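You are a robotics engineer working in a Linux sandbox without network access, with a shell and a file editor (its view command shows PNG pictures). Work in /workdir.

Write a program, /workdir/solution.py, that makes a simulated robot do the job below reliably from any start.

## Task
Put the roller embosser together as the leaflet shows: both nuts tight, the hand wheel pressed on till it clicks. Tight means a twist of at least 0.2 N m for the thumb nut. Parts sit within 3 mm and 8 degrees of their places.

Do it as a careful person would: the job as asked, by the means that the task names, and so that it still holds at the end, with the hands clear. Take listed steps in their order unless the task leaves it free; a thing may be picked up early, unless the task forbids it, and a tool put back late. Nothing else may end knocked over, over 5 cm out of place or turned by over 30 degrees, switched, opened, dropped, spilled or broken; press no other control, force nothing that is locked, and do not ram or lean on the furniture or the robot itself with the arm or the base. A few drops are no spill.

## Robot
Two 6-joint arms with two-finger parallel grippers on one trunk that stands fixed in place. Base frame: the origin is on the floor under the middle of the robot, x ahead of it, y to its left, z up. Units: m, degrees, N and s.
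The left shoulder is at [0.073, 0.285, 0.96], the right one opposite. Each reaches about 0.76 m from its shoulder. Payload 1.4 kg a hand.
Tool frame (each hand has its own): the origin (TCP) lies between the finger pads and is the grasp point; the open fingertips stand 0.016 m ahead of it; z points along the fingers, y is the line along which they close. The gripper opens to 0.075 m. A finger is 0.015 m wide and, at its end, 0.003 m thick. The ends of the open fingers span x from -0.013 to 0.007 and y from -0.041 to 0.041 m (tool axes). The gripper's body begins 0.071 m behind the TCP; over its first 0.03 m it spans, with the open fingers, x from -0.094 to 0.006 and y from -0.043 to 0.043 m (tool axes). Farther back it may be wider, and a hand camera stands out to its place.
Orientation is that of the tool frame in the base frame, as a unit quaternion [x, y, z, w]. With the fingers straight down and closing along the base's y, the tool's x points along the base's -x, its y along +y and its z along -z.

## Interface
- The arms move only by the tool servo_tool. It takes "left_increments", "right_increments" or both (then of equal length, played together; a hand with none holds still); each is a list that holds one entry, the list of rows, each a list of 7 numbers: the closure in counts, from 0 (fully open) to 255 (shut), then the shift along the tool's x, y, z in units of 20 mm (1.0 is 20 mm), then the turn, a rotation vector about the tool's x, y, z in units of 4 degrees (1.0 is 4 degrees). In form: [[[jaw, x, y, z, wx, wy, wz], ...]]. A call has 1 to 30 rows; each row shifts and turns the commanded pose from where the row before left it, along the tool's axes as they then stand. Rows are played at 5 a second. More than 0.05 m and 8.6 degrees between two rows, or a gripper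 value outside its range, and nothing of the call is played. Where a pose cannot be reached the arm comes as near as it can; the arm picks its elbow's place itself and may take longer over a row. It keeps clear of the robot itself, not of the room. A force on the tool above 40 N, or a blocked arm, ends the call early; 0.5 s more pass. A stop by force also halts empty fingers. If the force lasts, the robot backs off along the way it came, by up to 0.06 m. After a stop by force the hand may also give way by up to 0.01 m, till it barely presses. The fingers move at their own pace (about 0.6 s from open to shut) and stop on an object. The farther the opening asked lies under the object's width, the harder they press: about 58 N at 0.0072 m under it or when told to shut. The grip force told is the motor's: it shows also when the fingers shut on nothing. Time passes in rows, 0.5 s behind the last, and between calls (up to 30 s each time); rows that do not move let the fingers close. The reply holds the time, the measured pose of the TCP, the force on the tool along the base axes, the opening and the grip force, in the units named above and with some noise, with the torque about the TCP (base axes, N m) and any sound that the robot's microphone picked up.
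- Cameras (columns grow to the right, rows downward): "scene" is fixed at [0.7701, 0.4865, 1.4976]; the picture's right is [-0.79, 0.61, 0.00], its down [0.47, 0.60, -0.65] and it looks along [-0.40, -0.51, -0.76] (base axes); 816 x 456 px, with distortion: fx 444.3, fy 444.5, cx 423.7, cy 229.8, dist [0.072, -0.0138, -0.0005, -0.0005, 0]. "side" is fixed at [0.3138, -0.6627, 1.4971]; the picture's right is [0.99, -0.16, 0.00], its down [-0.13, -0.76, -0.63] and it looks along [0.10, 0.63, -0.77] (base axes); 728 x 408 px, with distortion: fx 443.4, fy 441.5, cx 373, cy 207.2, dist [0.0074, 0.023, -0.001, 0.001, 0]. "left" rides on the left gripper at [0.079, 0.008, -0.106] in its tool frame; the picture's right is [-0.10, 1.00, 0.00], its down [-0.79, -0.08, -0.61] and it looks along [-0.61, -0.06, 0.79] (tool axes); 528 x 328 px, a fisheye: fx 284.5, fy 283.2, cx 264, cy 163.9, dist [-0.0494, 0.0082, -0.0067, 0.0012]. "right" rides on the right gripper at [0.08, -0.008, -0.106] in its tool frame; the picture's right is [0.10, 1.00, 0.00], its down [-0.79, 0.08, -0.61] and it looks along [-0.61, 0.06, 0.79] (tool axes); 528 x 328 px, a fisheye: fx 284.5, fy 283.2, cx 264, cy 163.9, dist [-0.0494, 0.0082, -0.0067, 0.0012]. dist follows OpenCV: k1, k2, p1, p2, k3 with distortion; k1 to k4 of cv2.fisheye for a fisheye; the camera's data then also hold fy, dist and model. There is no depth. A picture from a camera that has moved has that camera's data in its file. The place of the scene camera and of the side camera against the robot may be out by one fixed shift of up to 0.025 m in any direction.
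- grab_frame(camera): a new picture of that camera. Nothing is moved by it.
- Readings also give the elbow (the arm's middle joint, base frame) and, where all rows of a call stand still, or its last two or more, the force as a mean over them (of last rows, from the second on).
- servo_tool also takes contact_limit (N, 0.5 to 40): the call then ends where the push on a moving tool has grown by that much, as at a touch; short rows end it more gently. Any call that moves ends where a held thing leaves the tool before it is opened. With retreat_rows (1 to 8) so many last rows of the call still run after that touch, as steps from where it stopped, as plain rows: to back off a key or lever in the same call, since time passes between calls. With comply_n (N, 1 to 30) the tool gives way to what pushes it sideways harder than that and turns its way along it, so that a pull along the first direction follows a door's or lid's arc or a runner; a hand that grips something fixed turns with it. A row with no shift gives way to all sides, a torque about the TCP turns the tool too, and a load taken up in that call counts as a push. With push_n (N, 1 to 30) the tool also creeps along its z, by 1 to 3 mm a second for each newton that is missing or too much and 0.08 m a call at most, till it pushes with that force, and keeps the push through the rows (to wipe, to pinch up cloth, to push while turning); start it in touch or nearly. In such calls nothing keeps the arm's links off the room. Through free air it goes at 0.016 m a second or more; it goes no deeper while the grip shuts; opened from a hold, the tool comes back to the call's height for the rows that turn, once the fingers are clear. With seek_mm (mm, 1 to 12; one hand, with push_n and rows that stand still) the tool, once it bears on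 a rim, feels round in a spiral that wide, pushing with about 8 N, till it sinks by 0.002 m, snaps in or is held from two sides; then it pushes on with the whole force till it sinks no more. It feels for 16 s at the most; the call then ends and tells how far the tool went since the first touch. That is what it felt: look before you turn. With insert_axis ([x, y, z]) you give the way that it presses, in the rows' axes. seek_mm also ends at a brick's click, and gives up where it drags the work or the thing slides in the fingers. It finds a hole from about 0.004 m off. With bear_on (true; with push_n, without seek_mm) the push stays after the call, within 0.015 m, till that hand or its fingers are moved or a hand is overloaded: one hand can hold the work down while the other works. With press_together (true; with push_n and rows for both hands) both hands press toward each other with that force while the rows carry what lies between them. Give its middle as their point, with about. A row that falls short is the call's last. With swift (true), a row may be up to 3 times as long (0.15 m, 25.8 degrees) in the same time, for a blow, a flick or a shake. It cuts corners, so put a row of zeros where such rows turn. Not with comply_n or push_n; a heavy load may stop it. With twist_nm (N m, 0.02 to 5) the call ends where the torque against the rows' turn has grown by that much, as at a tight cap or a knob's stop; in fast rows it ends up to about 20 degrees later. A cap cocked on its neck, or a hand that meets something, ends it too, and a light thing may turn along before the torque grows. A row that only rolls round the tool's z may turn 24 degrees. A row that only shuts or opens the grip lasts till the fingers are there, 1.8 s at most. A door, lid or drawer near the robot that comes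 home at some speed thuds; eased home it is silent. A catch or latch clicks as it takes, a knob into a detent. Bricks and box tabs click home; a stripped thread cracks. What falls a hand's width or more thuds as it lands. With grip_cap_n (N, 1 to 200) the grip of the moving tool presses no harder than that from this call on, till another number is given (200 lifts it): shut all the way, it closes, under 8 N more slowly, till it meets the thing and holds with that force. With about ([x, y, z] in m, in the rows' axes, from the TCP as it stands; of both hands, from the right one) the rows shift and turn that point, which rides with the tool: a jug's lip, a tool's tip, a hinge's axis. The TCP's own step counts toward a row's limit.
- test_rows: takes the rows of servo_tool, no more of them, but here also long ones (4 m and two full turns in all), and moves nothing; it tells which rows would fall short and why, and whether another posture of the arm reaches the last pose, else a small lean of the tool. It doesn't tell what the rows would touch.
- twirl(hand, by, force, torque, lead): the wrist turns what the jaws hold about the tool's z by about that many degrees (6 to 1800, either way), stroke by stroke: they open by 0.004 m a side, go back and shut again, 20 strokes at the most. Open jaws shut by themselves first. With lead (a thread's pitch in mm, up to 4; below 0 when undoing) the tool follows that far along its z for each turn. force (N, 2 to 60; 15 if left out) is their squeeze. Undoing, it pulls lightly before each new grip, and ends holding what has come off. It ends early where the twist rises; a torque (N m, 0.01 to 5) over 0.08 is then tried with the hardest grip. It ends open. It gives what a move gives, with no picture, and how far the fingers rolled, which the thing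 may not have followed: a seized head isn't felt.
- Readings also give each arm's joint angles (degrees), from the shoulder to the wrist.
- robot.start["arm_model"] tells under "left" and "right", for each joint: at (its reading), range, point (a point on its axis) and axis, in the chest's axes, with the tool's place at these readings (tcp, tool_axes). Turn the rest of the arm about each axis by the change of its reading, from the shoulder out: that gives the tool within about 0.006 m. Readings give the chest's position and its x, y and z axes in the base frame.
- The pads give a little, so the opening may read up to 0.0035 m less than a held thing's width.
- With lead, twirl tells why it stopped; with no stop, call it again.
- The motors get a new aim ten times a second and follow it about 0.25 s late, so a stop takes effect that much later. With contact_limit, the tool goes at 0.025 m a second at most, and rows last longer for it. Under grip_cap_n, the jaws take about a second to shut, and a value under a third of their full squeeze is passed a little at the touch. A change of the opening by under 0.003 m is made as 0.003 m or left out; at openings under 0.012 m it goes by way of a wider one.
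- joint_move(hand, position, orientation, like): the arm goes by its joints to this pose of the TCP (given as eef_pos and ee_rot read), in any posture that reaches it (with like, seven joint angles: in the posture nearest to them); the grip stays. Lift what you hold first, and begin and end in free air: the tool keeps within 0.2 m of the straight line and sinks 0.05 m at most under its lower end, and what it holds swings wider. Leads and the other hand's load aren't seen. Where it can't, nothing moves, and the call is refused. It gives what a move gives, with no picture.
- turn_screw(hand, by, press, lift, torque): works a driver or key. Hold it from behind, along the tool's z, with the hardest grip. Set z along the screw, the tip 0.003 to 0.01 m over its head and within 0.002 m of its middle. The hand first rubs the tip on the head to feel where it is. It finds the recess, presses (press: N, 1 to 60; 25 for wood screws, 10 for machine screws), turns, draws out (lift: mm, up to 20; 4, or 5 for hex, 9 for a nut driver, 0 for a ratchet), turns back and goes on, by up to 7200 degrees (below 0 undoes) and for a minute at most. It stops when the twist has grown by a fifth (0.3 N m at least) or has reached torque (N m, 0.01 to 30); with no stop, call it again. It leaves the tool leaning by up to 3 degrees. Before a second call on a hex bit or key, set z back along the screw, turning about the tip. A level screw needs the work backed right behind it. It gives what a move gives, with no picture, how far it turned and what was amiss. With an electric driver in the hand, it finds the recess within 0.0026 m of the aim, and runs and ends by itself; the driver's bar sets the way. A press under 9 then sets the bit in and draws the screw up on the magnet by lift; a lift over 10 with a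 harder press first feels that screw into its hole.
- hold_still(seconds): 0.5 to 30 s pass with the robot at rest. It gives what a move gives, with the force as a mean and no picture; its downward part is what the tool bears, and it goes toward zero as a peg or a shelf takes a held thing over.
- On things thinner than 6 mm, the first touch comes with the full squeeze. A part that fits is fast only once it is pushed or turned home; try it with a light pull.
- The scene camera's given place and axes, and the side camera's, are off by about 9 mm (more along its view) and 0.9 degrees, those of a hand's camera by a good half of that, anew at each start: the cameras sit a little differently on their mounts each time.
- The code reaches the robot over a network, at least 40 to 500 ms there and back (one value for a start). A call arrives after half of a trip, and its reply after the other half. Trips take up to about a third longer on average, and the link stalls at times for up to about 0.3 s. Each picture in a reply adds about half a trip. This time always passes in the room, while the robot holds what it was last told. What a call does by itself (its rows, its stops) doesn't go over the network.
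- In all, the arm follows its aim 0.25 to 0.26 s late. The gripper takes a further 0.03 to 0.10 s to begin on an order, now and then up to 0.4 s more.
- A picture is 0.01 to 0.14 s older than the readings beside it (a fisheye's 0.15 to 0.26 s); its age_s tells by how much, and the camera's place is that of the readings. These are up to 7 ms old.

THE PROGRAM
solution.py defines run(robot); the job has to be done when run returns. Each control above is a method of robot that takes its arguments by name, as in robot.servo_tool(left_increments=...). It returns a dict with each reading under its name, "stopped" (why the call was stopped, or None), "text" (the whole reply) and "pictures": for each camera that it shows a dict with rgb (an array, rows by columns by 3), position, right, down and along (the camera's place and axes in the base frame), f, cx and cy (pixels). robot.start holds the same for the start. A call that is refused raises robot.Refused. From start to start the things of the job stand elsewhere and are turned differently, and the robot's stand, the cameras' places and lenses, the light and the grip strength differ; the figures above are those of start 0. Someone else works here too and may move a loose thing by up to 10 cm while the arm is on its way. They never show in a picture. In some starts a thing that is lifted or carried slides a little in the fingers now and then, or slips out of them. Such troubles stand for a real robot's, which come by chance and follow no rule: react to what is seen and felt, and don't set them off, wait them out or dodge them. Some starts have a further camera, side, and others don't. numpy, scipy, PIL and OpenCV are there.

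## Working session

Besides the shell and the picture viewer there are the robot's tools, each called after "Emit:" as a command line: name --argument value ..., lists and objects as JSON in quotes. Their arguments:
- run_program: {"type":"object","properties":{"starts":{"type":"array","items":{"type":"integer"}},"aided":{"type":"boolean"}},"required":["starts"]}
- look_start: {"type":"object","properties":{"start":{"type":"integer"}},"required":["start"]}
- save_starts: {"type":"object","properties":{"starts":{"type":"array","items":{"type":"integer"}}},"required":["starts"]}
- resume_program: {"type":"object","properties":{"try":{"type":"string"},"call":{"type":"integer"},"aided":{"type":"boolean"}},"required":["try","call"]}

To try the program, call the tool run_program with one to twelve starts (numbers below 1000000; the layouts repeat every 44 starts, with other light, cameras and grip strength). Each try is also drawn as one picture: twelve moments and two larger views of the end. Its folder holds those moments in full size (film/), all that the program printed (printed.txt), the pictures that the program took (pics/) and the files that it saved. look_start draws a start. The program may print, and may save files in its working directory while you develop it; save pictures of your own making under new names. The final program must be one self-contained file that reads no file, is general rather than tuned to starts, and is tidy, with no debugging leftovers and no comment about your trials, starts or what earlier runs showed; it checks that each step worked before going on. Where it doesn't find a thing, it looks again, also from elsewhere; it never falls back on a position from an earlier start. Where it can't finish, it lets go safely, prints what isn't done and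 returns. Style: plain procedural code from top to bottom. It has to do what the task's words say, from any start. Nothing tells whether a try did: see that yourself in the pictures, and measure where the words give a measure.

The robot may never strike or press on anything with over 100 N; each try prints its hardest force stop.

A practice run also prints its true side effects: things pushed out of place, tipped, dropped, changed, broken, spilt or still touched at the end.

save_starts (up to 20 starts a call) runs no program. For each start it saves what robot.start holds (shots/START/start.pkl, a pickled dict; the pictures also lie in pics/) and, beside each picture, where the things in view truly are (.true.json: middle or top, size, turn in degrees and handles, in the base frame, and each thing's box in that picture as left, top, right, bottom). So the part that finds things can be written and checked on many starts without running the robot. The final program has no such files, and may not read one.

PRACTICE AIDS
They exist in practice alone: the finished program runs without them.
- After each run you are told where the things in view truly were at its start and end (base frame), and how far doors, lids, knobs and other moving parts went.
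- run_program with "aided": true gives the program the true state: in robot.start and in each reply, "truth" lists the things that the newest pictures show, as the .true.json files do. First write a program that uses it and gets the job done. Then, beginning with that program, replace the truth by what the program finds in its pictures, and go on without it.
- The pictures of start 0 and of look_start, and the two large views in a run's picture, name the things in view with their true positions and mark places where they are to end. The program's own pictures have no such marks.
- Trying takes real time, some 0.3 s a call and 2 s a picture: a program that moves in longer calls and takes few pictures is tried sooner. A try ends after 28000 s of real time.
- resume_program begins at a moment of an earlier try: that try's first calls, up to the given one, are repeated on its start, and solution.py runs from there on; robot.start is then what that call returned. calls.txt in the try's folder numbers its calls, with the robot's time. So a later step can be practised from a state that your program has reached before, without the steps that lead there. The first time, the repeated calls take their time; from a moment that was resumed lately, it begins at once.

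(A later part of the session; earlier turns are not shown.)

```bash
cd /workdir; cat src/g_detect.py
```

```text
# ---------------------------------------------------------------- finding the parts

# Mean and scatter of log(red / green), log(blue / green) and log(brightness), with the table top as white.
COLOURS = {"frame": ((0.62, 0.16, -0.05), (0.22, 0.09, 0.45)), "bridge": ((0.56, 0.15, 0.0), (0.2, 0.09, 0.4)),
           "pad": ((1.45, -0.15, -0.3), (0.33, 0.15, 0.7)), "half": ((0.16, -0.92, -0.3), (0.15, 0.3, 0.9)),
           "flower": ((0.19, -1.05, -0.1), (0.13, 0.32, 0.5)), "wheel": ((-1.3, -0.02, -0.6), (0.33, 0.12, 0.6)),
           "rubber": ((0.03, 0.0, -2.05), (0.14, 0.14, 0.45)), "double": ((0.02, -0.1, -0.5), (0.12, 0.14, 0.65)),
           "nut": ((-0.06, 0.09, 0.1), (0.08, 0.11, 0.5)), "feed": ((-0.04, 0.04, 0.3), (0.06, 0.07, 0.3)),
           "mat": ((-0.36, -0.16, -0.92), (0.09, 0.08, 0.32)), "wood": ((0.11, -0.3, -0.15), (0.07, 0.13, 0.3))}
# The ways a part can lie, each with the turn about the vertical after which it looks the same.
UPRIGHT, ON_SIDE, ON_END = np.eye(4), turn(Y, 90), turn(X, 90)
LIES = {"half": [(UPRIGHT, 180), (turn(X, 180), 180), (ON_SIDE, 360), (ON_END, 360)],
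        "double": [(UPRIGHT, 180), (ON_SIDE, 180), (ON_END, 180)], "pad": [(UPRIGHT, 180), (ON_SIDE, 180), (ON_END, 180)],
        "nut": [(UPRIGHT, 1), (ON_END, 180)], "wheel": [(UPRIGHT, 180), (ON_SIDE, 1)],
        "frame": [(UPRIGHT, 360)], "rubber": [(UPRIGHT, 360)], "flower": [(UPRIGHT, 180)],
        "bridge": [(UPRIGHT, 180)], "feed": [(UPRIGHT, 180)]}
# The share of its edges that the pictures have to bear out for a part to count as found.
LEAST_SUPPORT = {"frame": 0.27, "bridge": 0.36, "rubber": 0.23, "flower": 0.22, "feed": 0.36, "wheel": 0.33,
                 "pad": 0.33, "half": 0.33, "double": 0.38, "nut": 0.52}
STUB = np.outer(np.arange(96, 110), X) * MM
GRID = np.stack(np.meshgrid(np.arange(-204, 261, 4), np.arange(-580, 561, 4), [0], indexing="ij"), -1)[:, :, 0] * MM


def beyond_mat(cell, points):
    """How far outside the mat's edge the points lie, along the mat's x and y."""
    return np.abs(apply(inverse(cell["mat"]["pose"]), points)[..., :2]) - MAT_HALF * MM


def on_base(cell, points):
    """Which points are over the frame's base, once it is known."""
    if "frame" not in cell:
        return np.zeros(points.shape[:-1], bool)
    return (np.abs(apply(inverse(cell["frame"]["pose"]), points)[..., :2]) < BASE_HALF).all(-1)


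def ground_height(cell, points):
    return cell["mat"]["pose"][2, 3] + MM * np.where(on_base(cell, points), BASE_TOP, -MAT_THICKNESS * (beyond_mat(cell, points).max(-1) > 0))


def resting(cell, kind, where):
    """The pose moved up or down till the part's lowest corners are on the ground."""
    corners = apply(where, SHAPES[kind]["corners"])
    lowest = corners[:, 2].min()
    return shift(z=ground_height(cell, corners[corners[:, 2] < lowest + 1.5 * MM].mean(0)) - lowest) @ where


def bell(features, mean, scatter):
    return np.exp(-0.5 * np.square((features - np.float32(mean)) / np.float32(scatter)) @ np.ones(3, np.float32)) / np.float32(np.prod(scatter))


def colour_features(view):
    logs = np.log(balanced(view) + 0.04)
    features = np.dstack([logs[..., 0] - logs[..., 1], logs[..., 2] - logs[..., 1], logs.max(2)])
    features[view["rgb"].max(2) > 245, 1] *= 1.5
    return features


def study_colours(cell, view, sought=None):
    """Adds to a view its colour features, how likely each pixel is bare ground, and which pixels nothing known covers."""
    features = colour_features(view)
    rows, columns = features.shape[:2]
    coarse = np.stack(np.meshgrid(np.arange(0.5, columns, 2), np.arange(0.5, rows, 2)), -1)
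    view["rays"] = sight_lines(view["lens"], coarse)
    ground = on_plane(view["camera"], view["rays"], cell["mat"]["pose"][2, 3])
    outside = cv2.resize(beyond_mat(cell, ground).max(1).reshape(coarse.shape[:2]), (columns, rows))
    base = on_base(cell, on_plane(view["camera"], view["rays"], cell["mat"]["pose"][2, 3] + BASE_TOP * MM))
    base = cv2.resize(cv2.dilate(base.reshape(coarse.shape[:2]).astype(np.float32), np.ones((9, 9))), (columns, rows))
    table, small = np.zeros(3, np.float32), features[::4, ::4]
    for scatter in ((0.08, 0.08, 0.35), (0.04, 0.05, 0.15)):
        weights = (bell(small, table, scatter) * (outside[::4, ::4] > 0))[:, :, None] + np.float32(1e-3)
        table = cv2.GaussianBlur(small * weights, (0, 0), 6) / cv2.GaussianBlur(weights, (0, 0), 6)[:, :, None]
    view["features"] = features.astype(np.float16)
    view["ground"] = ((outside > -3 * MM) * bell(features, cv2.resize(table, (columns, rows)), (0.035, 0.045, 0.11))
                      + (outside < 3 * MM) * bell(features, *COLOURS["mat"]) + base * bell(features, *COLOURS["frame"])
                      + np.where(np.abs(outside + 3 * MM) < 8 * MM, 1, 0.03) * bell(features, *COLOURS["wood"])).astype(np.float32)
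    view["open"] = np.ones(coarse.shape[:2], np.float32)
    cover(view, gripper_shape(view["opening"])["pieces"][:7], view["camera"] @ inverse(view["arm"]["mount"]), 0.2)
    for thing in [cell["rests"], STAND] + cell["things"]:
        if thing is not sought:
            cover(view, thing["shape"]["pieces"][thing is cell.get("frame"):], thing["pose"], thing["shape"]["radius"])


def cover(view, pieces, where, radius):
    """Marks the pixels that show these convex pieces."""
    camera = inverse(where) @ view["camera"]
    rays = view["rays"] @ camera[:3, :3].T
    near = np.flatnonzero(np.linalg.norm(np.cross(rays, camera[:3, 3]), axis=1) < radius + 2 * MM)
    view["open"].flat[near[blocked(pieces, camera[:3, 3] + rays[near], camera[:3, 3], 1.5 * MM)]] = 0


def evidence(view, kind):
    """For each pixel, from -1 (surely not the colour of this kind of part) to 1 (surely so)."""
    own = bell(view["features"].astype(np.float32), *COLOURS[kind])
    return cv2.morphologyEx((own - view["ground"] - 1) / (own + view["ground"] + 1), cv2.MORPH_OPEN, np.ones((3, 3)))


def openness(view, pixels):
    return sample(view["open"], pixels / 2 - 0.25) * in_picture(view, pixels)


def from_above(cell, views, images, height):
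    """What the images show on the grid, at a height over the ground, and how well each place is seen."""
    points = apply(cell["mat"]["pose"], GRID.reshape(-1, 3))
    points[:, 2] = ground_height(cell, points) + height
    total, weights = 0, 1e-9
    for view, image in zip(views, images):
        local = apply(inverse(view["camera"]), points)
        pixels = project(view["lens"], local)
        weight = openness(view, pixels) * (0.3 / np.linalg.norm(local, axis=1)) ** 5
        total, weights = total + weight * sample(image, pixels), weights + weight
    return ((total - 0.02) / (weights + 0.02)).reshape(GRID.shape[:2]).astype(np.float32), weights.reshape(GRID.shape[:2])


def orientations(kind):
    step = 15 if SHAPES[kind]["radius"] < 0.04 else 4
    return [turn(Z, yaw) @ lie for lie, period in LIES[kind] for yaw in range(0, period, step)]


def likely_places(cell, views, images, kind, count):
    """Places where a patch has the part's colour and outline from above, each with the orientations that suit it."""
    shape, turns = SHAPES[kind], orientations(kind)
    above = from_above(cell, views, images, {"double": 20, "wheel": 24, "rubber": 18, "flower": 18}.get(kind, 10) * MM)[0]
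    if kind not in ("frame", "bridge"):
        length = 19 if shape["radius"] < 0.04 else 45
        above -= np.maximum(*[cv2.morphologyEx(above, cv2.MORPH_OPEN, np.ones(size)) for size in ((1, length), (length, 1))]) + 1
    half, scores = int(shape["radius"] / (4 * MM)) + 3, []
    skin = shape["skin"][np.abs(shape["skin"][:, 0]) < (0.05 if kind in ROLLERS else 1)]
    for where in turns:
        inside = np.zeros((2 * half + 1, 2 * half + 1), np.float32)
        inside[tuple((half + apply(where, skin)[:, :2] / (4 * MM)).round().astype(int).T)] = 1
        around = cv2.dilate(inside, np.ones((5, 5))) - inside
        scores.append(cv2.filter2D(above, -1, inside / inside.sum() - 0.4 * around / around.sum()).astype(np.float16))
    scores = np.array(scores)
    best, places = scores.max(0).astype(float), []
    best -= 12 * np.maximum(GRID[..., 0] - 0.17, 0) + 9 * (GRID[..., 0] < -0.19)
    while len(places) < count and best.max() > -0.45:
        row, column = np.unravel_index(best.argmax(), best.shape)
        local = scores[:, row, column]
        suited = local > local.max() - (0.16 if shape["radius"] > 0.04 else 9)
        turned = pose(cell["mat"]["pose"][:3, :3])
        place = apply(cell["mat"]["pose"], GRID[row, column])
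        places.append((np.r_[place[:2], ground_height(cell, place)], [turned @ where for where, keep in zip(turns, suited) if keep]))
        best[np.linalg.norm(GRID - GRID[row, column], axis=2) < max(0.022, 0.4 * shape["radius"])] = -9
    return places


def best_views(views, place, count):
    """The numbers of the views that show a place best."""
    marks = []
    for view in views:
        local = apply(inverse(view["camera"]), place + 0.015 * np.array([X + Z, Z - X, Y + Z, Z - Y, Z]))
        marks.append(openness(view, project(view["lens"], local)).mean() ** 2 / np.linalg.norm(local[-1]) ** 2)
    return [k for k in np.argsort(marks)[::-1][:count] if marks[k] > 0.2 * max(marks)]


def rate_pose(view, field, image, kind, where, moves):
    """How well edges and colour bear out a part at this pose plus each of the moves, and how much of it is in view."""
    shape, in_camera = SHAPES[kind], inverse(view["camera"]) @ where
    eye, moves = inverse(in_camera)[:3, 3], moves @ view["camera"][:3, :3]
    edges = drawn_edges(view, in_camera, *outline(shape, eye), shape["step"])
    if edges["length"].sum() < 30:
        return np.zeros(len(moves)), np.zeros(len(moves)), 0.0
    edges = thinned(edges, 48 if shape["radius"] < 0.04 else 120)
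    weights = openness(view, edges["pixels"]) / len(edges["pixels"])
    lines = agreement(field, edges["pixels"] + np.einsum("nij,mj->mni", edges["drift"], moves), edges["normals"]) @ weights
    facing = (shape["normals"] * unit(eye - shape["skin"])).sum(1).clip(0)
    if kind in ROLLERS:
        facing *= np.abs(shape["skin"][:, 0]) < 0.049
    chosen = np.searchsorted(np.cumsum(facing), spaced(0, facing.sum(), facing.sum() / 40))
    pixels, slope = project(view["lens"], apply(in_camera, shape["skin"][chosen]), True)
    colour = sample(image, pixels + np.einsum("nij,mj->mni", slope, moves)) @ openness(view, pixels) / len(pixels)
    return lines, colour, weights.sum()


def leaning(cell, kind, place, turns):
    """The orientations, and those that the part takes where it hangs over the edge of the mat."""
    beyond = beyond_mat(cell, place)
    if abs(beyond.max()) > 0.024 or SHAPES[kind]["radius"] > 0.04 or len(turns) > 100:
        return turns
    outward = cell["mat"]["pose"][:3, beyond.argmax()]
    axis = np.cross(Z, outward * np.sign(outward @ (place - cell["mat"]["pose"][:3, 3])))
    return turns + [turn(axis, tilt) @ where for tilt in (20, 31, 43) for where in turns if abs(where[2, 1]) < 0.5]


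def propped(turns):
    """Orientations of a part that has fallen with one side on something low."""
    return [turn(spin(np.radians(way) * Z) @ X, 27) @ where for way in range(0, 360, 45) for where in turns[::2]]


def settle(cell, views, thing, others, reaches=(3, 3, 2)):
    """Fits a part that lies on the ground; a part that comes out nearly level is fitted again as level."""
    kind = thing["kind"]
    raised = kind in ("bridge", "feed")
    tilted = raised or np.abs(thing["pose"][2, :3]).max() < np.cos(np.radians(1))
    for first in (True, False):
        thing["spread"] = spread_of((4 * MM, 4 * MM, (5 if raised else 0.8) * MM), (6, 6, 8) if tilted else (0.3, 0.3, 8))
        adjust(views, [thing], reaches, others)
        axis = np.abs(thing["pose"][2, :3]).argmax()
        up = thing["pose"][:3, axis] * np.sign(thing["pose"][2, axis])
        if angle_between(up, Z) < {"bridge": 0, "feed": 2.5}.get(kind, 7):
            thing["pose"], tilted = nudged(thing["pose"], np.r_[0, 0, 0, np.cross(up, Z)]), False
        if first and not raised:
            thing["pose"] = resting(cell, kind, thing["pose"])


def merit(thing):
    """The length of a fitted thing's edges that is borne out, less what chance would give."""
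    return thing["seen"] * (thing["support"] - 0.24)


def bareness(views, points):
    """The share of these points at which, and just beside which, the views show bare ground."""
    bare, shown = 0.5, 1.0
    for view in views:
        pixels = project(view["lens"], apply(inverse(view["camera"]), points))
        weights = openness(view, pixels)
        bare, shown = bare + sample(cv2.erode(view["ground"] / (view["ground"] + 20), np.ones((3, 3))), pixels) @ weights, shown + weights.sum()
    return bare / shown


def appraise(views, thing, others):
    """Notes how much of a fitted part looks like bare ground, and how much better its edges match there than a little aside."""
    moves = [np.zeros(2)] + [radius * spin((k * np.pi / 4 + radius) * Z)[0, :2] for radius in (4, 7) for k in range(8)]
    borne = np.zeros(len(moves))
    for view in views:
        edges = edges_of(view, thing, *visible_outline(view, thing, others))
        if len(edges["points"]) > 5:
            borne += [edge_terms(view, dict(edges, pixels=edges["pixels"] + move), 2)[2] @ edges["length"] for move in moves]
    thing["distinct"] = (borne[0] - borne[1:].max()) / max(thing["seen"], 60)
    thing["bare"] = bareness(views, apply(thing["pose"], thing["shape"]["skin"][::5]))


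def borne_out(thing, expected=False):
    """Whether an appraised part is really there. Less is asked of one that is where it was expected."""
    support, distinct = thing["support"] / LEAST_SUPPORT[thing["kind"]], thing["distinct"]
    if thing["seen"] < 60 or thing["bare"] > 0.3 and thing["kind"] not in ("nut", "double"):
        return False
    if expected:
        return support > 1.3 or support > 0.8 and distinct > 0.03 or distinct > 0.13
    return support > 1 and distinct > 0.03 or distinct > 0.22


def with_groove(view, found, before):
    """The pose of a half bearing, turned over if need be: the wall of its groove shows dark red, its back doesn't."""
    eye = unit((inverse(found) @ view["camera"])[:3, 3])
    if abs(eye[0]) > 0.7:
        return found
    if abs(eye[2]) < 0.5 or abs(eye[1]) < 0.25 * abs(eye[2]):
        return found if found[:3, 2] @ before[:3, 2] > 0 else found @ turn(X, 180)
    facing = found if eye[2] > 0 else found @ turn(X, 180)
    top = np.array([[(x, y, 7) for x in range(-7, 8, 2)] for y in np.r_[-8.3, 8.3, -4.2:4.3:1.2]]) * MM
    pixels = project(view["lens"], apply(inverse(view["camera"]) @ facing, top.reshape(-1, 3))).reshape(len(top), -1, 2)
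    logs = np.log(sample(cv2.GaussianBlur(view["rgb"], (0, 0), 0.5).astype(np.float32), pixels) + 6)
    redness = np.median(logs[..., 0] - logs[..., 1], axis=1)
    return facing if (redness[2:-1] + redness[3:]).max() - redness[:2].sum() > 0.36 else facing @ turn(X, 180)


def fit_at(cell, views, images, kind, place, turns, others, reach=0.008):
    """The part near a place that suits the views best, with its mark, or None."""
    chosen = best_views(views, place, 3)
    if not chosen:
        return None
    views, images = [views[k] for k in chosen], [images[k] for k in chosen]
    nearness = min(np.linalg.norm(view["camera"][:3, 3] - place) for view in views)
    fields = [line_field(view, 1.6 if nearness > 0.22 else 2.2) for view in views]
    colour_weight = 0.08 if kind == "double" else 0.25
    heights = {"bridge": (0, 4, 8, 12), "feed": (0, 8)}.get(kind, (0,))
    moves = np.stack(np.meshgrid(*[np.arange(-reach, reach + 1e-6, 2 * MM)] * 2, np.array(heights) * MM), -1).reshape(-1, 3)

    def rate(where, steps):
        lines, colour, seen = zip(*[rate_pose(*shown, kind, where, steps) for shown in zip(views, fields, images)])
        return sum(lines) / (sum(seen) + 0.1), sum(colour) / (sum(seen) + 0.1)

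    guesses, fitted = [], []
    for where in leaning(cell, kind, place, turns):
        where = resting(cell, kind, shift(*place) @ where)
        lines, colour = rate(where, moves)
        marks = lines + colour_weight * colour
        guesses.append((marks.max(), shift(*moves[marks.argmax()]) @ where))
    for _, where in sorted(guesses, key=lambda guess: -guess[0])[:5]:
        thing = make_thing(kind, where, spread_of((3 * MM, 3 * MM, 4 * MM), (9, 5, 2)))
        if kind in ROLLERS + ("bridge",):
            thing["spread"] = spread_of((3 * MM, 3 * MM, 4 * MM), (10, 5, 2) if kind == "bridge" else (0.1, 0.3, 2), where[:3, :3])
            search_thing(views, thing, others)
        settle(cell, views, thing, others)
        thing["colour"] = rate(thing["pose"], np.zeros((1, 3)))[1][0]
        fitted.append(thing)
    best = max(fitted, key=lambda thing: merit(thing) / fitted[0]["seen"] + colour_weight * thing["colour"])
    if kind == "half":
        over = make_thing(kind, best["pose"] @ turn(X, 180))
        settle(cell, views, over, others)
        best = dict(max(best, over, key=merit), colour=best["colour"])
    if kind == "rubber" and bareness(views, apply(best["pose"], STUB)) > bareness(views, apply(best["pose"], -STUB)):
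        best["pose"] = best["pose"] @ turn(Z, 180)
        settle(cell, views, best, others)
    appraise(views, best, others)
    return best


def overlap(a, b):
    """Whether two parts would be in each other's place."""
    return (distance_to(b["shape"]["pieces"], apply(inverse(b["pose"]) @ a["pose"], a["shape"]["skin"])) < 0).mean() > 0.04
```

```bash
cd /workdir; cat src/h_robot.py src/j_survey.py
```

```text
# ---------------------------------------------------------------- moving the arms

class Trouble(Exception):
    """A step can't be done; the message says why."""


class Slip(Exception):
    """The held part has left the fingers."""


def take_in(cell, reply):
    """Notes the readings of a reply. Returns whether the call ran to its end."""
    cell["reply"] = reply
    cell["clicked"] |= any(sound in reply["text"] for sound in ("snap", "click"))
    for arm in cell["arms"]:
        hand = arm["hand"]
        arm["read"] = pose(Rotation.from_quat(reply[hand + "_ee_rot"]).as_matrix(), reply[hand + "_eef_pos"])
        arm["opening"] = reply[hand + "_grip_width"]
        if arm["held"]:
            arm["held"]["pose"] = tool_now(arm) @ arm["in hand"]
    return not reply.get("stopped")


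def tool_now(arm):
    """Where the tool truly is: by the arm's error, and by what the newest picture showed beyond that."""
    return nudged(true_tool(arm, arm["read"]), arm["beyond"])


def reading_for(arm, tool):
    return tool_at(arm, within_limits(arm, nudged(tool, -arm["beyond"])[None], np.radians(4))[0])


def rows_through(arm, readings):
    steps = [inverse(a) @ b for a, b in zip([arm["aim"]] + readings, readings)]
    jaw = float(np.clip(255 * (1 - arm["asked"] / 0.075), 0, 255))
    return [[jaw] + (step[:3, 3] / 0.02).tolist() + (np.degrees(spin_of(step)) / 4).tolist() for step in steps]


def grips(arm, width):
    """Whether the shut fingers have something of this width between them."""
    return max(width - 4.2 * MM, 0.7 * MM) < arm["opening"] < width + 2 * MM


def play(cell, paths, **options):
    """Commands arms through lists of poses, given as they are to read. Returns whether it ran to the end."""
    limits = (0.7, 25) if options.get("swift") else (0.24, 8.4)
    paths = [(arm, [step for a, b in zip([arm["aim"]] + readings, readings) for step in line(a, b, *limits)]) for arm, readings in paths]
    count = max(len(readings) for _, readings in paths)
    paths = [(arm, list(readings) + [readings[-1]] * (count - len(readings))) for arm, readings in paths]
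    for first in range(0, count, 30):
        rows = {arm["hand"] + "_increments": [rows_through(arm, readings[first:first + 30])] for arm, readings in paths}
        finished = take_in(cell, cell["robot"].servo_tool(**rows, **options))
        for arm, readings in paths:
            arm["aim"] = readings[first:first + 30][-1] if finished else arm["read"]
            if arm["held"] and ("left the tool" in str(cell["reply"]["stopped"]) or not grips(arm, arm["width"])):
                arm["held"] = None
                raise Slip()
        if not finished:
            return False
    return True


def line(start, end, speed=0.1, degrees=6):
    """Poses a row apart on the straight way, at about that speed (m/s) and with at most so many degrees a row."""
    distance, angle = apart(start, end)
    count = int(max(distance / (0.2 * speed), angle / degrees)) + 1
    return [nudged(start, gap(start, end) * (k + 1) / count) for k in range(count)]


def set_opening(cell, arm, opening):
    """Opens or shuts the fingers, and waits till they are there or press on something."""
    arm["asked"] = opening
    for _ in range(3):
        play(cell, [(arm, [arm["aim"]])])
        if abs(arm["opening"] - opening) < 3.5 * MM or arm["opening"] > opening and cell["reply"][arm["hand"] + "_finger_force"] > 20:
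            return


def take_view(cell, arm):
    reply = cell["robot"].grab_frame(camera=arm["hand"])
    return make_view(arm, reply["pictures"][arm["hand"]], arm["opening"])


def make_cell(robot):
    """The robot with its arms, the parts of the kit as far as they are known, and the fixed surroundings."""
    arms = [{"hand": hand, "held": None, "beyond": np.zeros(6), "shunned": []} for hand in ("left", "right")]
    cell = {"robot": robot, "arms": arms, "mat": None, "things": [], "mirages": [], "grasps": {}, "clicked": False}
    take_in(cell, robot.start)
    for arm in arms:
        swing_axis = robot.start["arm_model"][arm["hand"]]["point"][0]
        arm["shoulder"] = np.array([swing_axis[0], swing_axis[1], 0]) + robot.start["chest position"][2] * Z
        arm["error"], arm["error weights"] = usual_error(arm), first_error_weights(arm)
        arm["given mount"] = arm["mount"] = inverse(arm["read"]) @ given_pose(robot.start["pictures"][arm["hand"]])
        arm["aim"], arm["asked"] = arm["read"], arm["opening"]
    cell["blank view"] = {"rgb": robot.start["pictures"]["left"]["rgb"], "lens": robot.start["pictures"]["left"]}
    return cell


def through_joints(arm, waypoints):
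    """Poses a row apart while the joints go through these sets of readings, slowly at both ends."""
    waypoints = np.vstack([joints_at(arm, arm["aim"]), waypoints])
    places = np.linspace(0, len(waypoints) - 1, 4 * len(waypoints) + 5)
    fine = np.transpose([np.interp(places, np.arange(len(waypoints)), joint) for joint in waypoints.T])
    tools = tool_at(arm, fine)
    rows = np.cumsum([0] + [max(distance / 0.044, angle / 7.6, 1e-6) for distance, angle in map(apart, tools[:-1], tools[1:])])
    paces = np.ones(int(rows[-1] + 2.2))
    paces[0] = paces[-1] = 0.4
    marks = np.cumsum(paces) / paces.sum() * rows[-1]
    return list(tool_at(arm, np.transpose([np.interp(marks, rows, joint) for joint in fine.T])))


def needed_lift(cell, arm, tool):
    """By how much the tool has to be raised for it, and what it holds, to pass safely over everything near it."""
    points = gripper_shape(arm["asked"])["points"][::3]
    if arm["held"]:
        points = np.vstack([points, apply(arm["in hand"], arm["held"]["shape"]["points"][::8])])
    points = apply(tool, points)
    on_mat = apply(inverse(cell["mat"]["pose"]), points)
    floor = np.full(len(points), 0.035 if cell["things"] else 0.125)
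    before_leaflet = (on_mat[:, 1] > -0.40) & (on_mat[:, 1] < 0.34)
    floor = np.maximum(floor, before_leaflet * np.minimum(2 * (on_mat[:, 0] - 0.158), 0.28))
    floor = np.maximum(floor, (points[:, 0] < 0.172) * (0.88 - cell["mat"]["pose"][2, 3]))
    for thing in cell["things"]:
        if thing is not arm["held"]:
            corners = thing["shape"]["corners"]
            local = apply(inverse(thing["pose"]), points * (1, 1, 0) + thing["pose"][2, 3] * Z)
            near = np.linalg.norm(local - np.clip(local, corners.min(0), corners.max(0)), axis=1) < 0.035
            floor = np.maximum(floor, near * (apply(thing["pose"], corners)[:, 2].max() - cell["mat"]["pose"][2, 3] + 0.014))
    return max((floor - on_mat[:, 2]).max(), 0.0)


def way_to(cell, arm, tool):
    """Poses a row apart: up as far as needed, over whatever lies between, and down to the tool pose."""
    start, end = joints_at(arm, tool_now(arm)), joints_at(arm, tool)
    tools = tool_at(arm, np.linspace(start, end, int(np.degrees(np.abs(end - start).max()) / 3.5) + 3))
    lifts = np.array([needed_lift(cell, arm, one) for one in tools])
    steps = np.abs(np.subtract.outer(np.arange(len(lifts)), np.arange(len(lifts))))
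    lifts = (lifts - 0.012 * np.maximum(steps - 1, 0)).max(1)
    raised = [shift(z=lift) @ tools[0] for lift in np.arange(0.015, lifts[0], 0.015)]
    raised += [shift(z=lift) @ one for lift, one in zip(lifts, tools)]
    raised += [shift(z=lift) @ tool for lift in np.arange(0, lifts[-1] + 1e-6, 0.015)[::-1]]
    return through_joints(arm, within_limits(arm, np.array(raised)))


def within_limits(arm, tools, slack=0.0):
    """The joint readings for these poses; a pose beyond the range of wrist or elbow is tipped about the fingertips."""
    highest = JOINT_HIGH[3] - max(joint_errors(arm["error"], np.radians([0, 30, 70, 80, 0, 0]))[3], 0) + np.radians(1) + slack
    lowest, joints = JOINT_LOW[2] - np.radians(2) - slack, read_joints(arm, tools)
    for _ in range(6):
        tips = np.maximum(joints[:, 3] - highest, 0) + np.maximum(lowest - joints[:, 2], 0) / 2
        if tips.any():
            tools = np.array([nudged(one, np.r_[0, 0, 0, 0.6 * tip * np.sin(swing), -0.6 * tip * np.cos(swing), 0], apply(one, 0.016 * Z))
                              for one, tip, swing in zip(tools, np.minimum(tips, 0.3), joints[:, 0])])
            joints = read_joints(arm, tools)
    return np.clip(joints, JOINT_LOW - np.radians(3) - slack, JOINT_HIGH + np.radians(3) + slack)


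def cut_short(arm):
    """Whether the arm is farther from its aim than it trails in free air; the robot drops what it can't reach."""
    distance, angle = apart(arm["aim"], arm["read"])
    return distance > 0.014 or angle > 2.2


def travel(cell, arm, tool, rest=1):
    """Takes the tool to a pose over whatever lies between. Returns whether it got there."""
    for _ in range(3):
        if cut_short(arm):
            arm["aim"] = arm["read"]
        readings = way_to(cell, arm, tool)
        arm["beyond"] = np.zeros(6)
        if play(cell, [(arm, readings + readings[-1:] * rest)]) and not cut_short(arm):
            return True
    arm["shunned"].append(tool)
    return False


def park_joints(arm, swing=20):
    return np.radians([swing * np.sign(arm["shoulder"][1]), 0, 95, 76, 0, 0])


def park(cell, arm):
    tool = true_tool(arm, tool_at(arm, park_joints(arm)))
    if apart(tool_now(arm), tool)[0] > 0.02:
        travel(cell, arm, tool, 0)


def other_arm(cell, arm):
    return cell["arms"][arm is cell["arms"][0]]


def viewpoint(cell, arm, spot, distance, aside=0, tilt=-10):
    """A tool pose from which the hand's camera sees the spot above the fingers, and what that pose costs."""
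    ray = arm["mount"][:3, :3] @ unit(np.array([0, -0.3, 1]))
    headings, tilts = [grid.ravel() for grid in np.meshgrid(np.arange(-90, 91, 15), np.arange(-10, 51, 5))]
    rotations = Rotation.from_euler("ZY", np.c_[headings + heading(spot - arm["shoulder"]), -tilts], degrees=True).as_matrix() @ DOWN
    tools = np.array([pose(rotation, spot - rotation @ (arm["mount"][:3, 3] + distance * ray)) for rotation in rotations])
    costs = np.abs(tilts - tilt) + 0.4 * np.abs(headings - aside) + 30 * np.maximum(2 - joint_room(arm, tools), 0)
    costs += 3000 * np.maximum(0.16 - np.hypot(*(tools[:, :2, 3] - arm["shoulder"][:2]).T), 0)
    eyes = tools[:, :3, :3] @ arm["mount"][:3, 3] + tools[:, :3, 3]
    costs += 60 * blocked(STAND["shape"]["pieces"], eyes, spot - 0.05 * X)
    best = np.argsort(costs)[:12]
    lifts = np.array([needed_lift(cell, arm, tools[k]) for k in best])
    choice = np.argmin(costs[best] + 500 * lifts)
    return shift(z=lifts[choice]) @ tools[best[choice]], costs[best[choice]]


# ---------------------------------------------------------------- surveying the table

NEARLY_SHUT = 0.014
SURVEY_SPOTS = {"left": [(-50, 270), (140, 330), (80, 60), (-110, 60)],
                "right": [(-110, -80), (60, -170), (-70, -270), (150, -400), (20, -440), (-120, -430)]}


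def raised_views(cell, swing):
    """A view from each hand, drawn in and swung outward by so many degrees."""
    ways = []
    for arm in cell["arms"]:
        arm["asked"] = NEARLY_SHUT
        way = through_joints(arm, park_joints(arm, swing))
        ways.append((arm, way + way[-1:]))
    play(cell, ways)
    return [take_view(cell, arm) for arm in cell["arms"]]


def first_views(cell):
    """The pictures of the start, and more till they tell how the cameras sit and where the mat is."""
    views = [make_view(arm, cell["robot"].start["pictures"][arm["hand"]], arm["opening"]) for arm in cell["arms"]]
    for swing in (20, 0, 35, -10):
        views += raised_views(cell, swing)
        for arm in cell["arms"]:
            own = [view for view in views if view["arm"] is arm]
            find_mount(arm, own)
            find_white(arm, own)
        cell["mat"] = find_mat(views)
        if cell["mat"]:
            return views
    raise Trouble("the mat with the kit was not found")


def view_of(cell, arm, spot, distance, aside=0):
    park(cell, other_arm(cell, arm))
    if not arm["held"]:
        arm["asked"] = NEARLY_SHUT
    travel(cell, arm, viewpoint(cell, arm, spot, distance, aside)[0])
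    return take_view(cell, arm)


def tour(cell, arm, aside=0):
    return [view_of(cell, arm, apply(cell["mat"]["pose"], (x * MM, y * MM, 0)), 0.29, aside) for x, y in SURVEY_SPOTS[arm["hand"]]]


def best_viewer(cell, spot):
    return min((arm for arm in cell["arms"] if not arm["held"]), key=lambda arm: np.linalg.norm(spot - arm["shoulder"]))


def fit_camera(view, things, others, reaches, enough):
    """Fits a view's camera and copies of the things in it, searching more widely unless they match well enough. Returns the copies."""
    start, best = view["camera"], None
    for width in (1, 2.5):
        view["camera"], copies = start, [dict(thing) for thing in things]
        search_camera(view, copies, copies + others, spread_of(2 * MM * width, 0.5 * width))
        adjust([view], copies, reaches, copies + others, CAMERA_SPREAD * width ** 1.5)
        match = sum(thing["seen"] * thing["support"] for thing in copies) / sum(thing["seen"] for thing in copies)
        if not best or match > best[0] + 0.1:
            best = match, view["camera"], copies
        if match > enough:
            break
    view["match"], view["camera"], copies = best
    return copies


def align(cell, view, doubted=None):
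    """Fits a view's camera to the mat and to the parts that lie where they are known to."""
    known = [thing for thing in cell["things"] if thing is not doubted and not (thing["seat"] and doubted is cell["frame"])
             and np.linalg.norm(thing["pose"][:3, 3] - view["camera"][:3, 3]) < 0.33 + thing["shape"]["radius"]]
    fit_camera(view, [dict(thing, spread=spread_of(0.7 * MM, 0.5)) for thing in [cell["mat"]] + known], [], (3, 3, 2), 0.5)
    view["arm"]["beyond"] = gap(true_tool(view["arm"], view["read"]), view["camera"] @ inverse(view["arm"]["mount"]))


def prepare(cell, view):
    align(cell, view)
    study_colours(cell, view)
    return view


def missing(cell, kind):
    return COUNTS[kind] - sum(thing["kind"] == kind for thing in cell["things"])


def accept(cell, views, thing):
    """Adds a part to those known, if it is borne out and in no other's place. Returns whether it did."""
    if not thing or not borne_out(thing) or thing["colour"] < -0.55 and thing["distinct"] < 0.22:
        return False
    if any(overlap(thing, other) for other in cell["things"]):
        return False
    if thing["distinct"] < 0.25 and any(np.linalg.norm(place - thing["pose"][:3, 3]) < 0.025 for place in cell["mirages"]):
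        return False
    if thing["kind"] in ("flower", "wheel") and thing["pose"][:3, 0] @ (cell["mat"]["pose"][:3, 1] - 2 * Z) > 0:
        thing["pose"] = thing["pose"] @ turn(Z, 180)
    cell["things"].append(thing)
    for view in views:
        cover(view, thing["shape"]["pieces"], thing["pose"], thing["shape"]["radius"])
    return True


def find_parts(cell, views, kind, closer_looks=0):
    """Finds the missing parts of a kind in the views, taking so many closer views of places that are in doubt."""
    images, small = [evidence(view, kind) for view in views], SHAPES[kind]["radius"] < 0.04
    for place, turns in likely_places(cell, views, images, kind, 2 * missing(cell, kind) + 3):
        taken = any(distance_to(thing["shape"]["pieces"], apply(inverse(thing["pose"]), place + 0.01 * Z)[None])[0] < 0.006 for thing in cell["things"])
        if missing(cell, kind) and not taken:
            if closer_looks > 0:
                views.append(prepare(cell, view_of(cell, best_viewer(cell, place), place, 0.19 if small else 0.25, 30)))
                images.append(evidence(views[-1], kind))
            thing = fit_at(cell, views, images, kind, place, turns, cell["things"], 0.02 if kind == "double" else 0.008)
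            if not accept(cell, views, thing) and closer_looks > 0 and small and thing and thing["colour"] > -0.2:
                accept(cell, views, fit_at(cell, views, images, kind, place, propped(turns), cell["things"]))
            closer_looks -= 1


def fit_together(cell, views):
    """Fits the mat, the parts, the cameras and the arms' errors to each other."""
    mat, things = cell["mat"], cell["things"]
    mat["spread"] = spread_of(4 * MM, (0.001, 0.001, 2))
    for thing in things:
        level = np.abs(thing["pose"][2, :3]).max() > np.cos(np.radians(0.5)) and thing["kind"] != "bridge"
        thing["spread"] = spread_of(4 * MM, (0.1, 0.1, 4) if level else 4)
    for arm in cell["arms"]:
        arm["error"] = usual_error(arm)
    adjust(views, [mat] + things, (4, 4, 3, 2, 2, 2), things, CAMERA_SPREAD, cell["arms"])
    cell.update({kind: make_thing(kind, mat["pose"]) for kind in ("ground", "rests", "rim")})
    cell["leaflet"] = make_thing("leaflet", mat["pose"] @ LEAFLET_ON_MAT)


def study_views(cell, views):
    for arm in cell["arms"]:
        find_white(arm, [view for view in views if view["arm"] is arm])
    cell["mat"] = find_mat(views)
    align_with_mat(views, cell["mat"], cell["arms"])
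    fit_together(cell, views)
    for view in views:
        study_colours(cell, view)
    for kind in COUNTS:
        find_parts(cell, views, kind)
        if kind in ("frame", "feed", "half", "nut"):
            for view in views:
                align(cell, view)
            fit_together(cell, views)
    for arm in cell["arms"]:
        arm["error weights"] = 0.5 * (arm["fit weights"] + arm["error weights"])


def survey(cell):
    """Finds the mat and the parts, and learns by how much each arm's readings are out."""
    views = first_views(cell)
    for arm in cell["arms"]:
        views += tour(cell, arm)
    study_views(cell, views)
    for kind in COUNTS:
        if missing(cell, kind):
            find_parts(cell, views, kind, 3)
    cell["frame"] = the_frame(cell)


def the_frame(cell, near=None):
    """The frame among the known things; if it is missing, it is looked for."""
    if missing(cell, "frame"):
        search(cell, "frame", near)
    if missing(cell, "frame"):
        raise Trouble("the frame was not found")
    return next(thing for thing in cell["things"] if thing["kind"] == "frame")


def loose_parts(cell):
    return [thing for thing in cell["things"] if thing["kind"] != "frame" and not thing["seat"]]


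def among(thing, things):
    return any(other is thing for other in things)


def forget(cell, thing):
    cell["things"] = [other for other in cell["things"] if other is not thing]


def find_again(cell, views, kind):
    """Finds the missing parts of a kind in the views, and first those that the views show to have been moved."""
    moved = []
    for thing in loose_parts(cell):
        guess = make_thing(thing["kind"], thing["pose"], spread_of(MM, 1))
        nearest = sorted(views, key=lambda view: apart(view["camera"], thing["pose"])[0])[:3]
        adjust(nearest, [guess], (3, 2, 2), [other for other in cell["things"] if other is not thing])
        if guess["seen"] > 150 and guess["support"] < 0.8 * LEAST_SUPPORT[thing["kind"]]:
            forget(cell, thing)
            moved.append(thing["kind"])
    for view in views:
        study_colours(cell, view)
    for one in COUNTS:
        if one == kind or one in moved:
            find_parts(cell, views, one)


def search(cell, kind, near=None):
    """Looks for a missing part: round the place where it was, then over the whole table, each time from other sides."""
    for aside in (0, 40, -40):
        views = []
        if near is not None:
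            views += [prepare(cell, view_of(cell, best_viewer(cell, near), near + offset * Y, 0.3, aside)) for offset in (0.04, -0.04)]
            find_again(cell, views, kind)
        if missing(cell, kind):
            views += [prepare(cell, view) for arm in cell["arms"] if not arm["held"] for view in tour(cell, arm, aside)]
            find_again(cell, views, kind)
        if missing(cell, kind):
            find_parts(cell, views, kind, 4)
        if not missing(cell, kind):
            return
        cell["mirages"] = []
```

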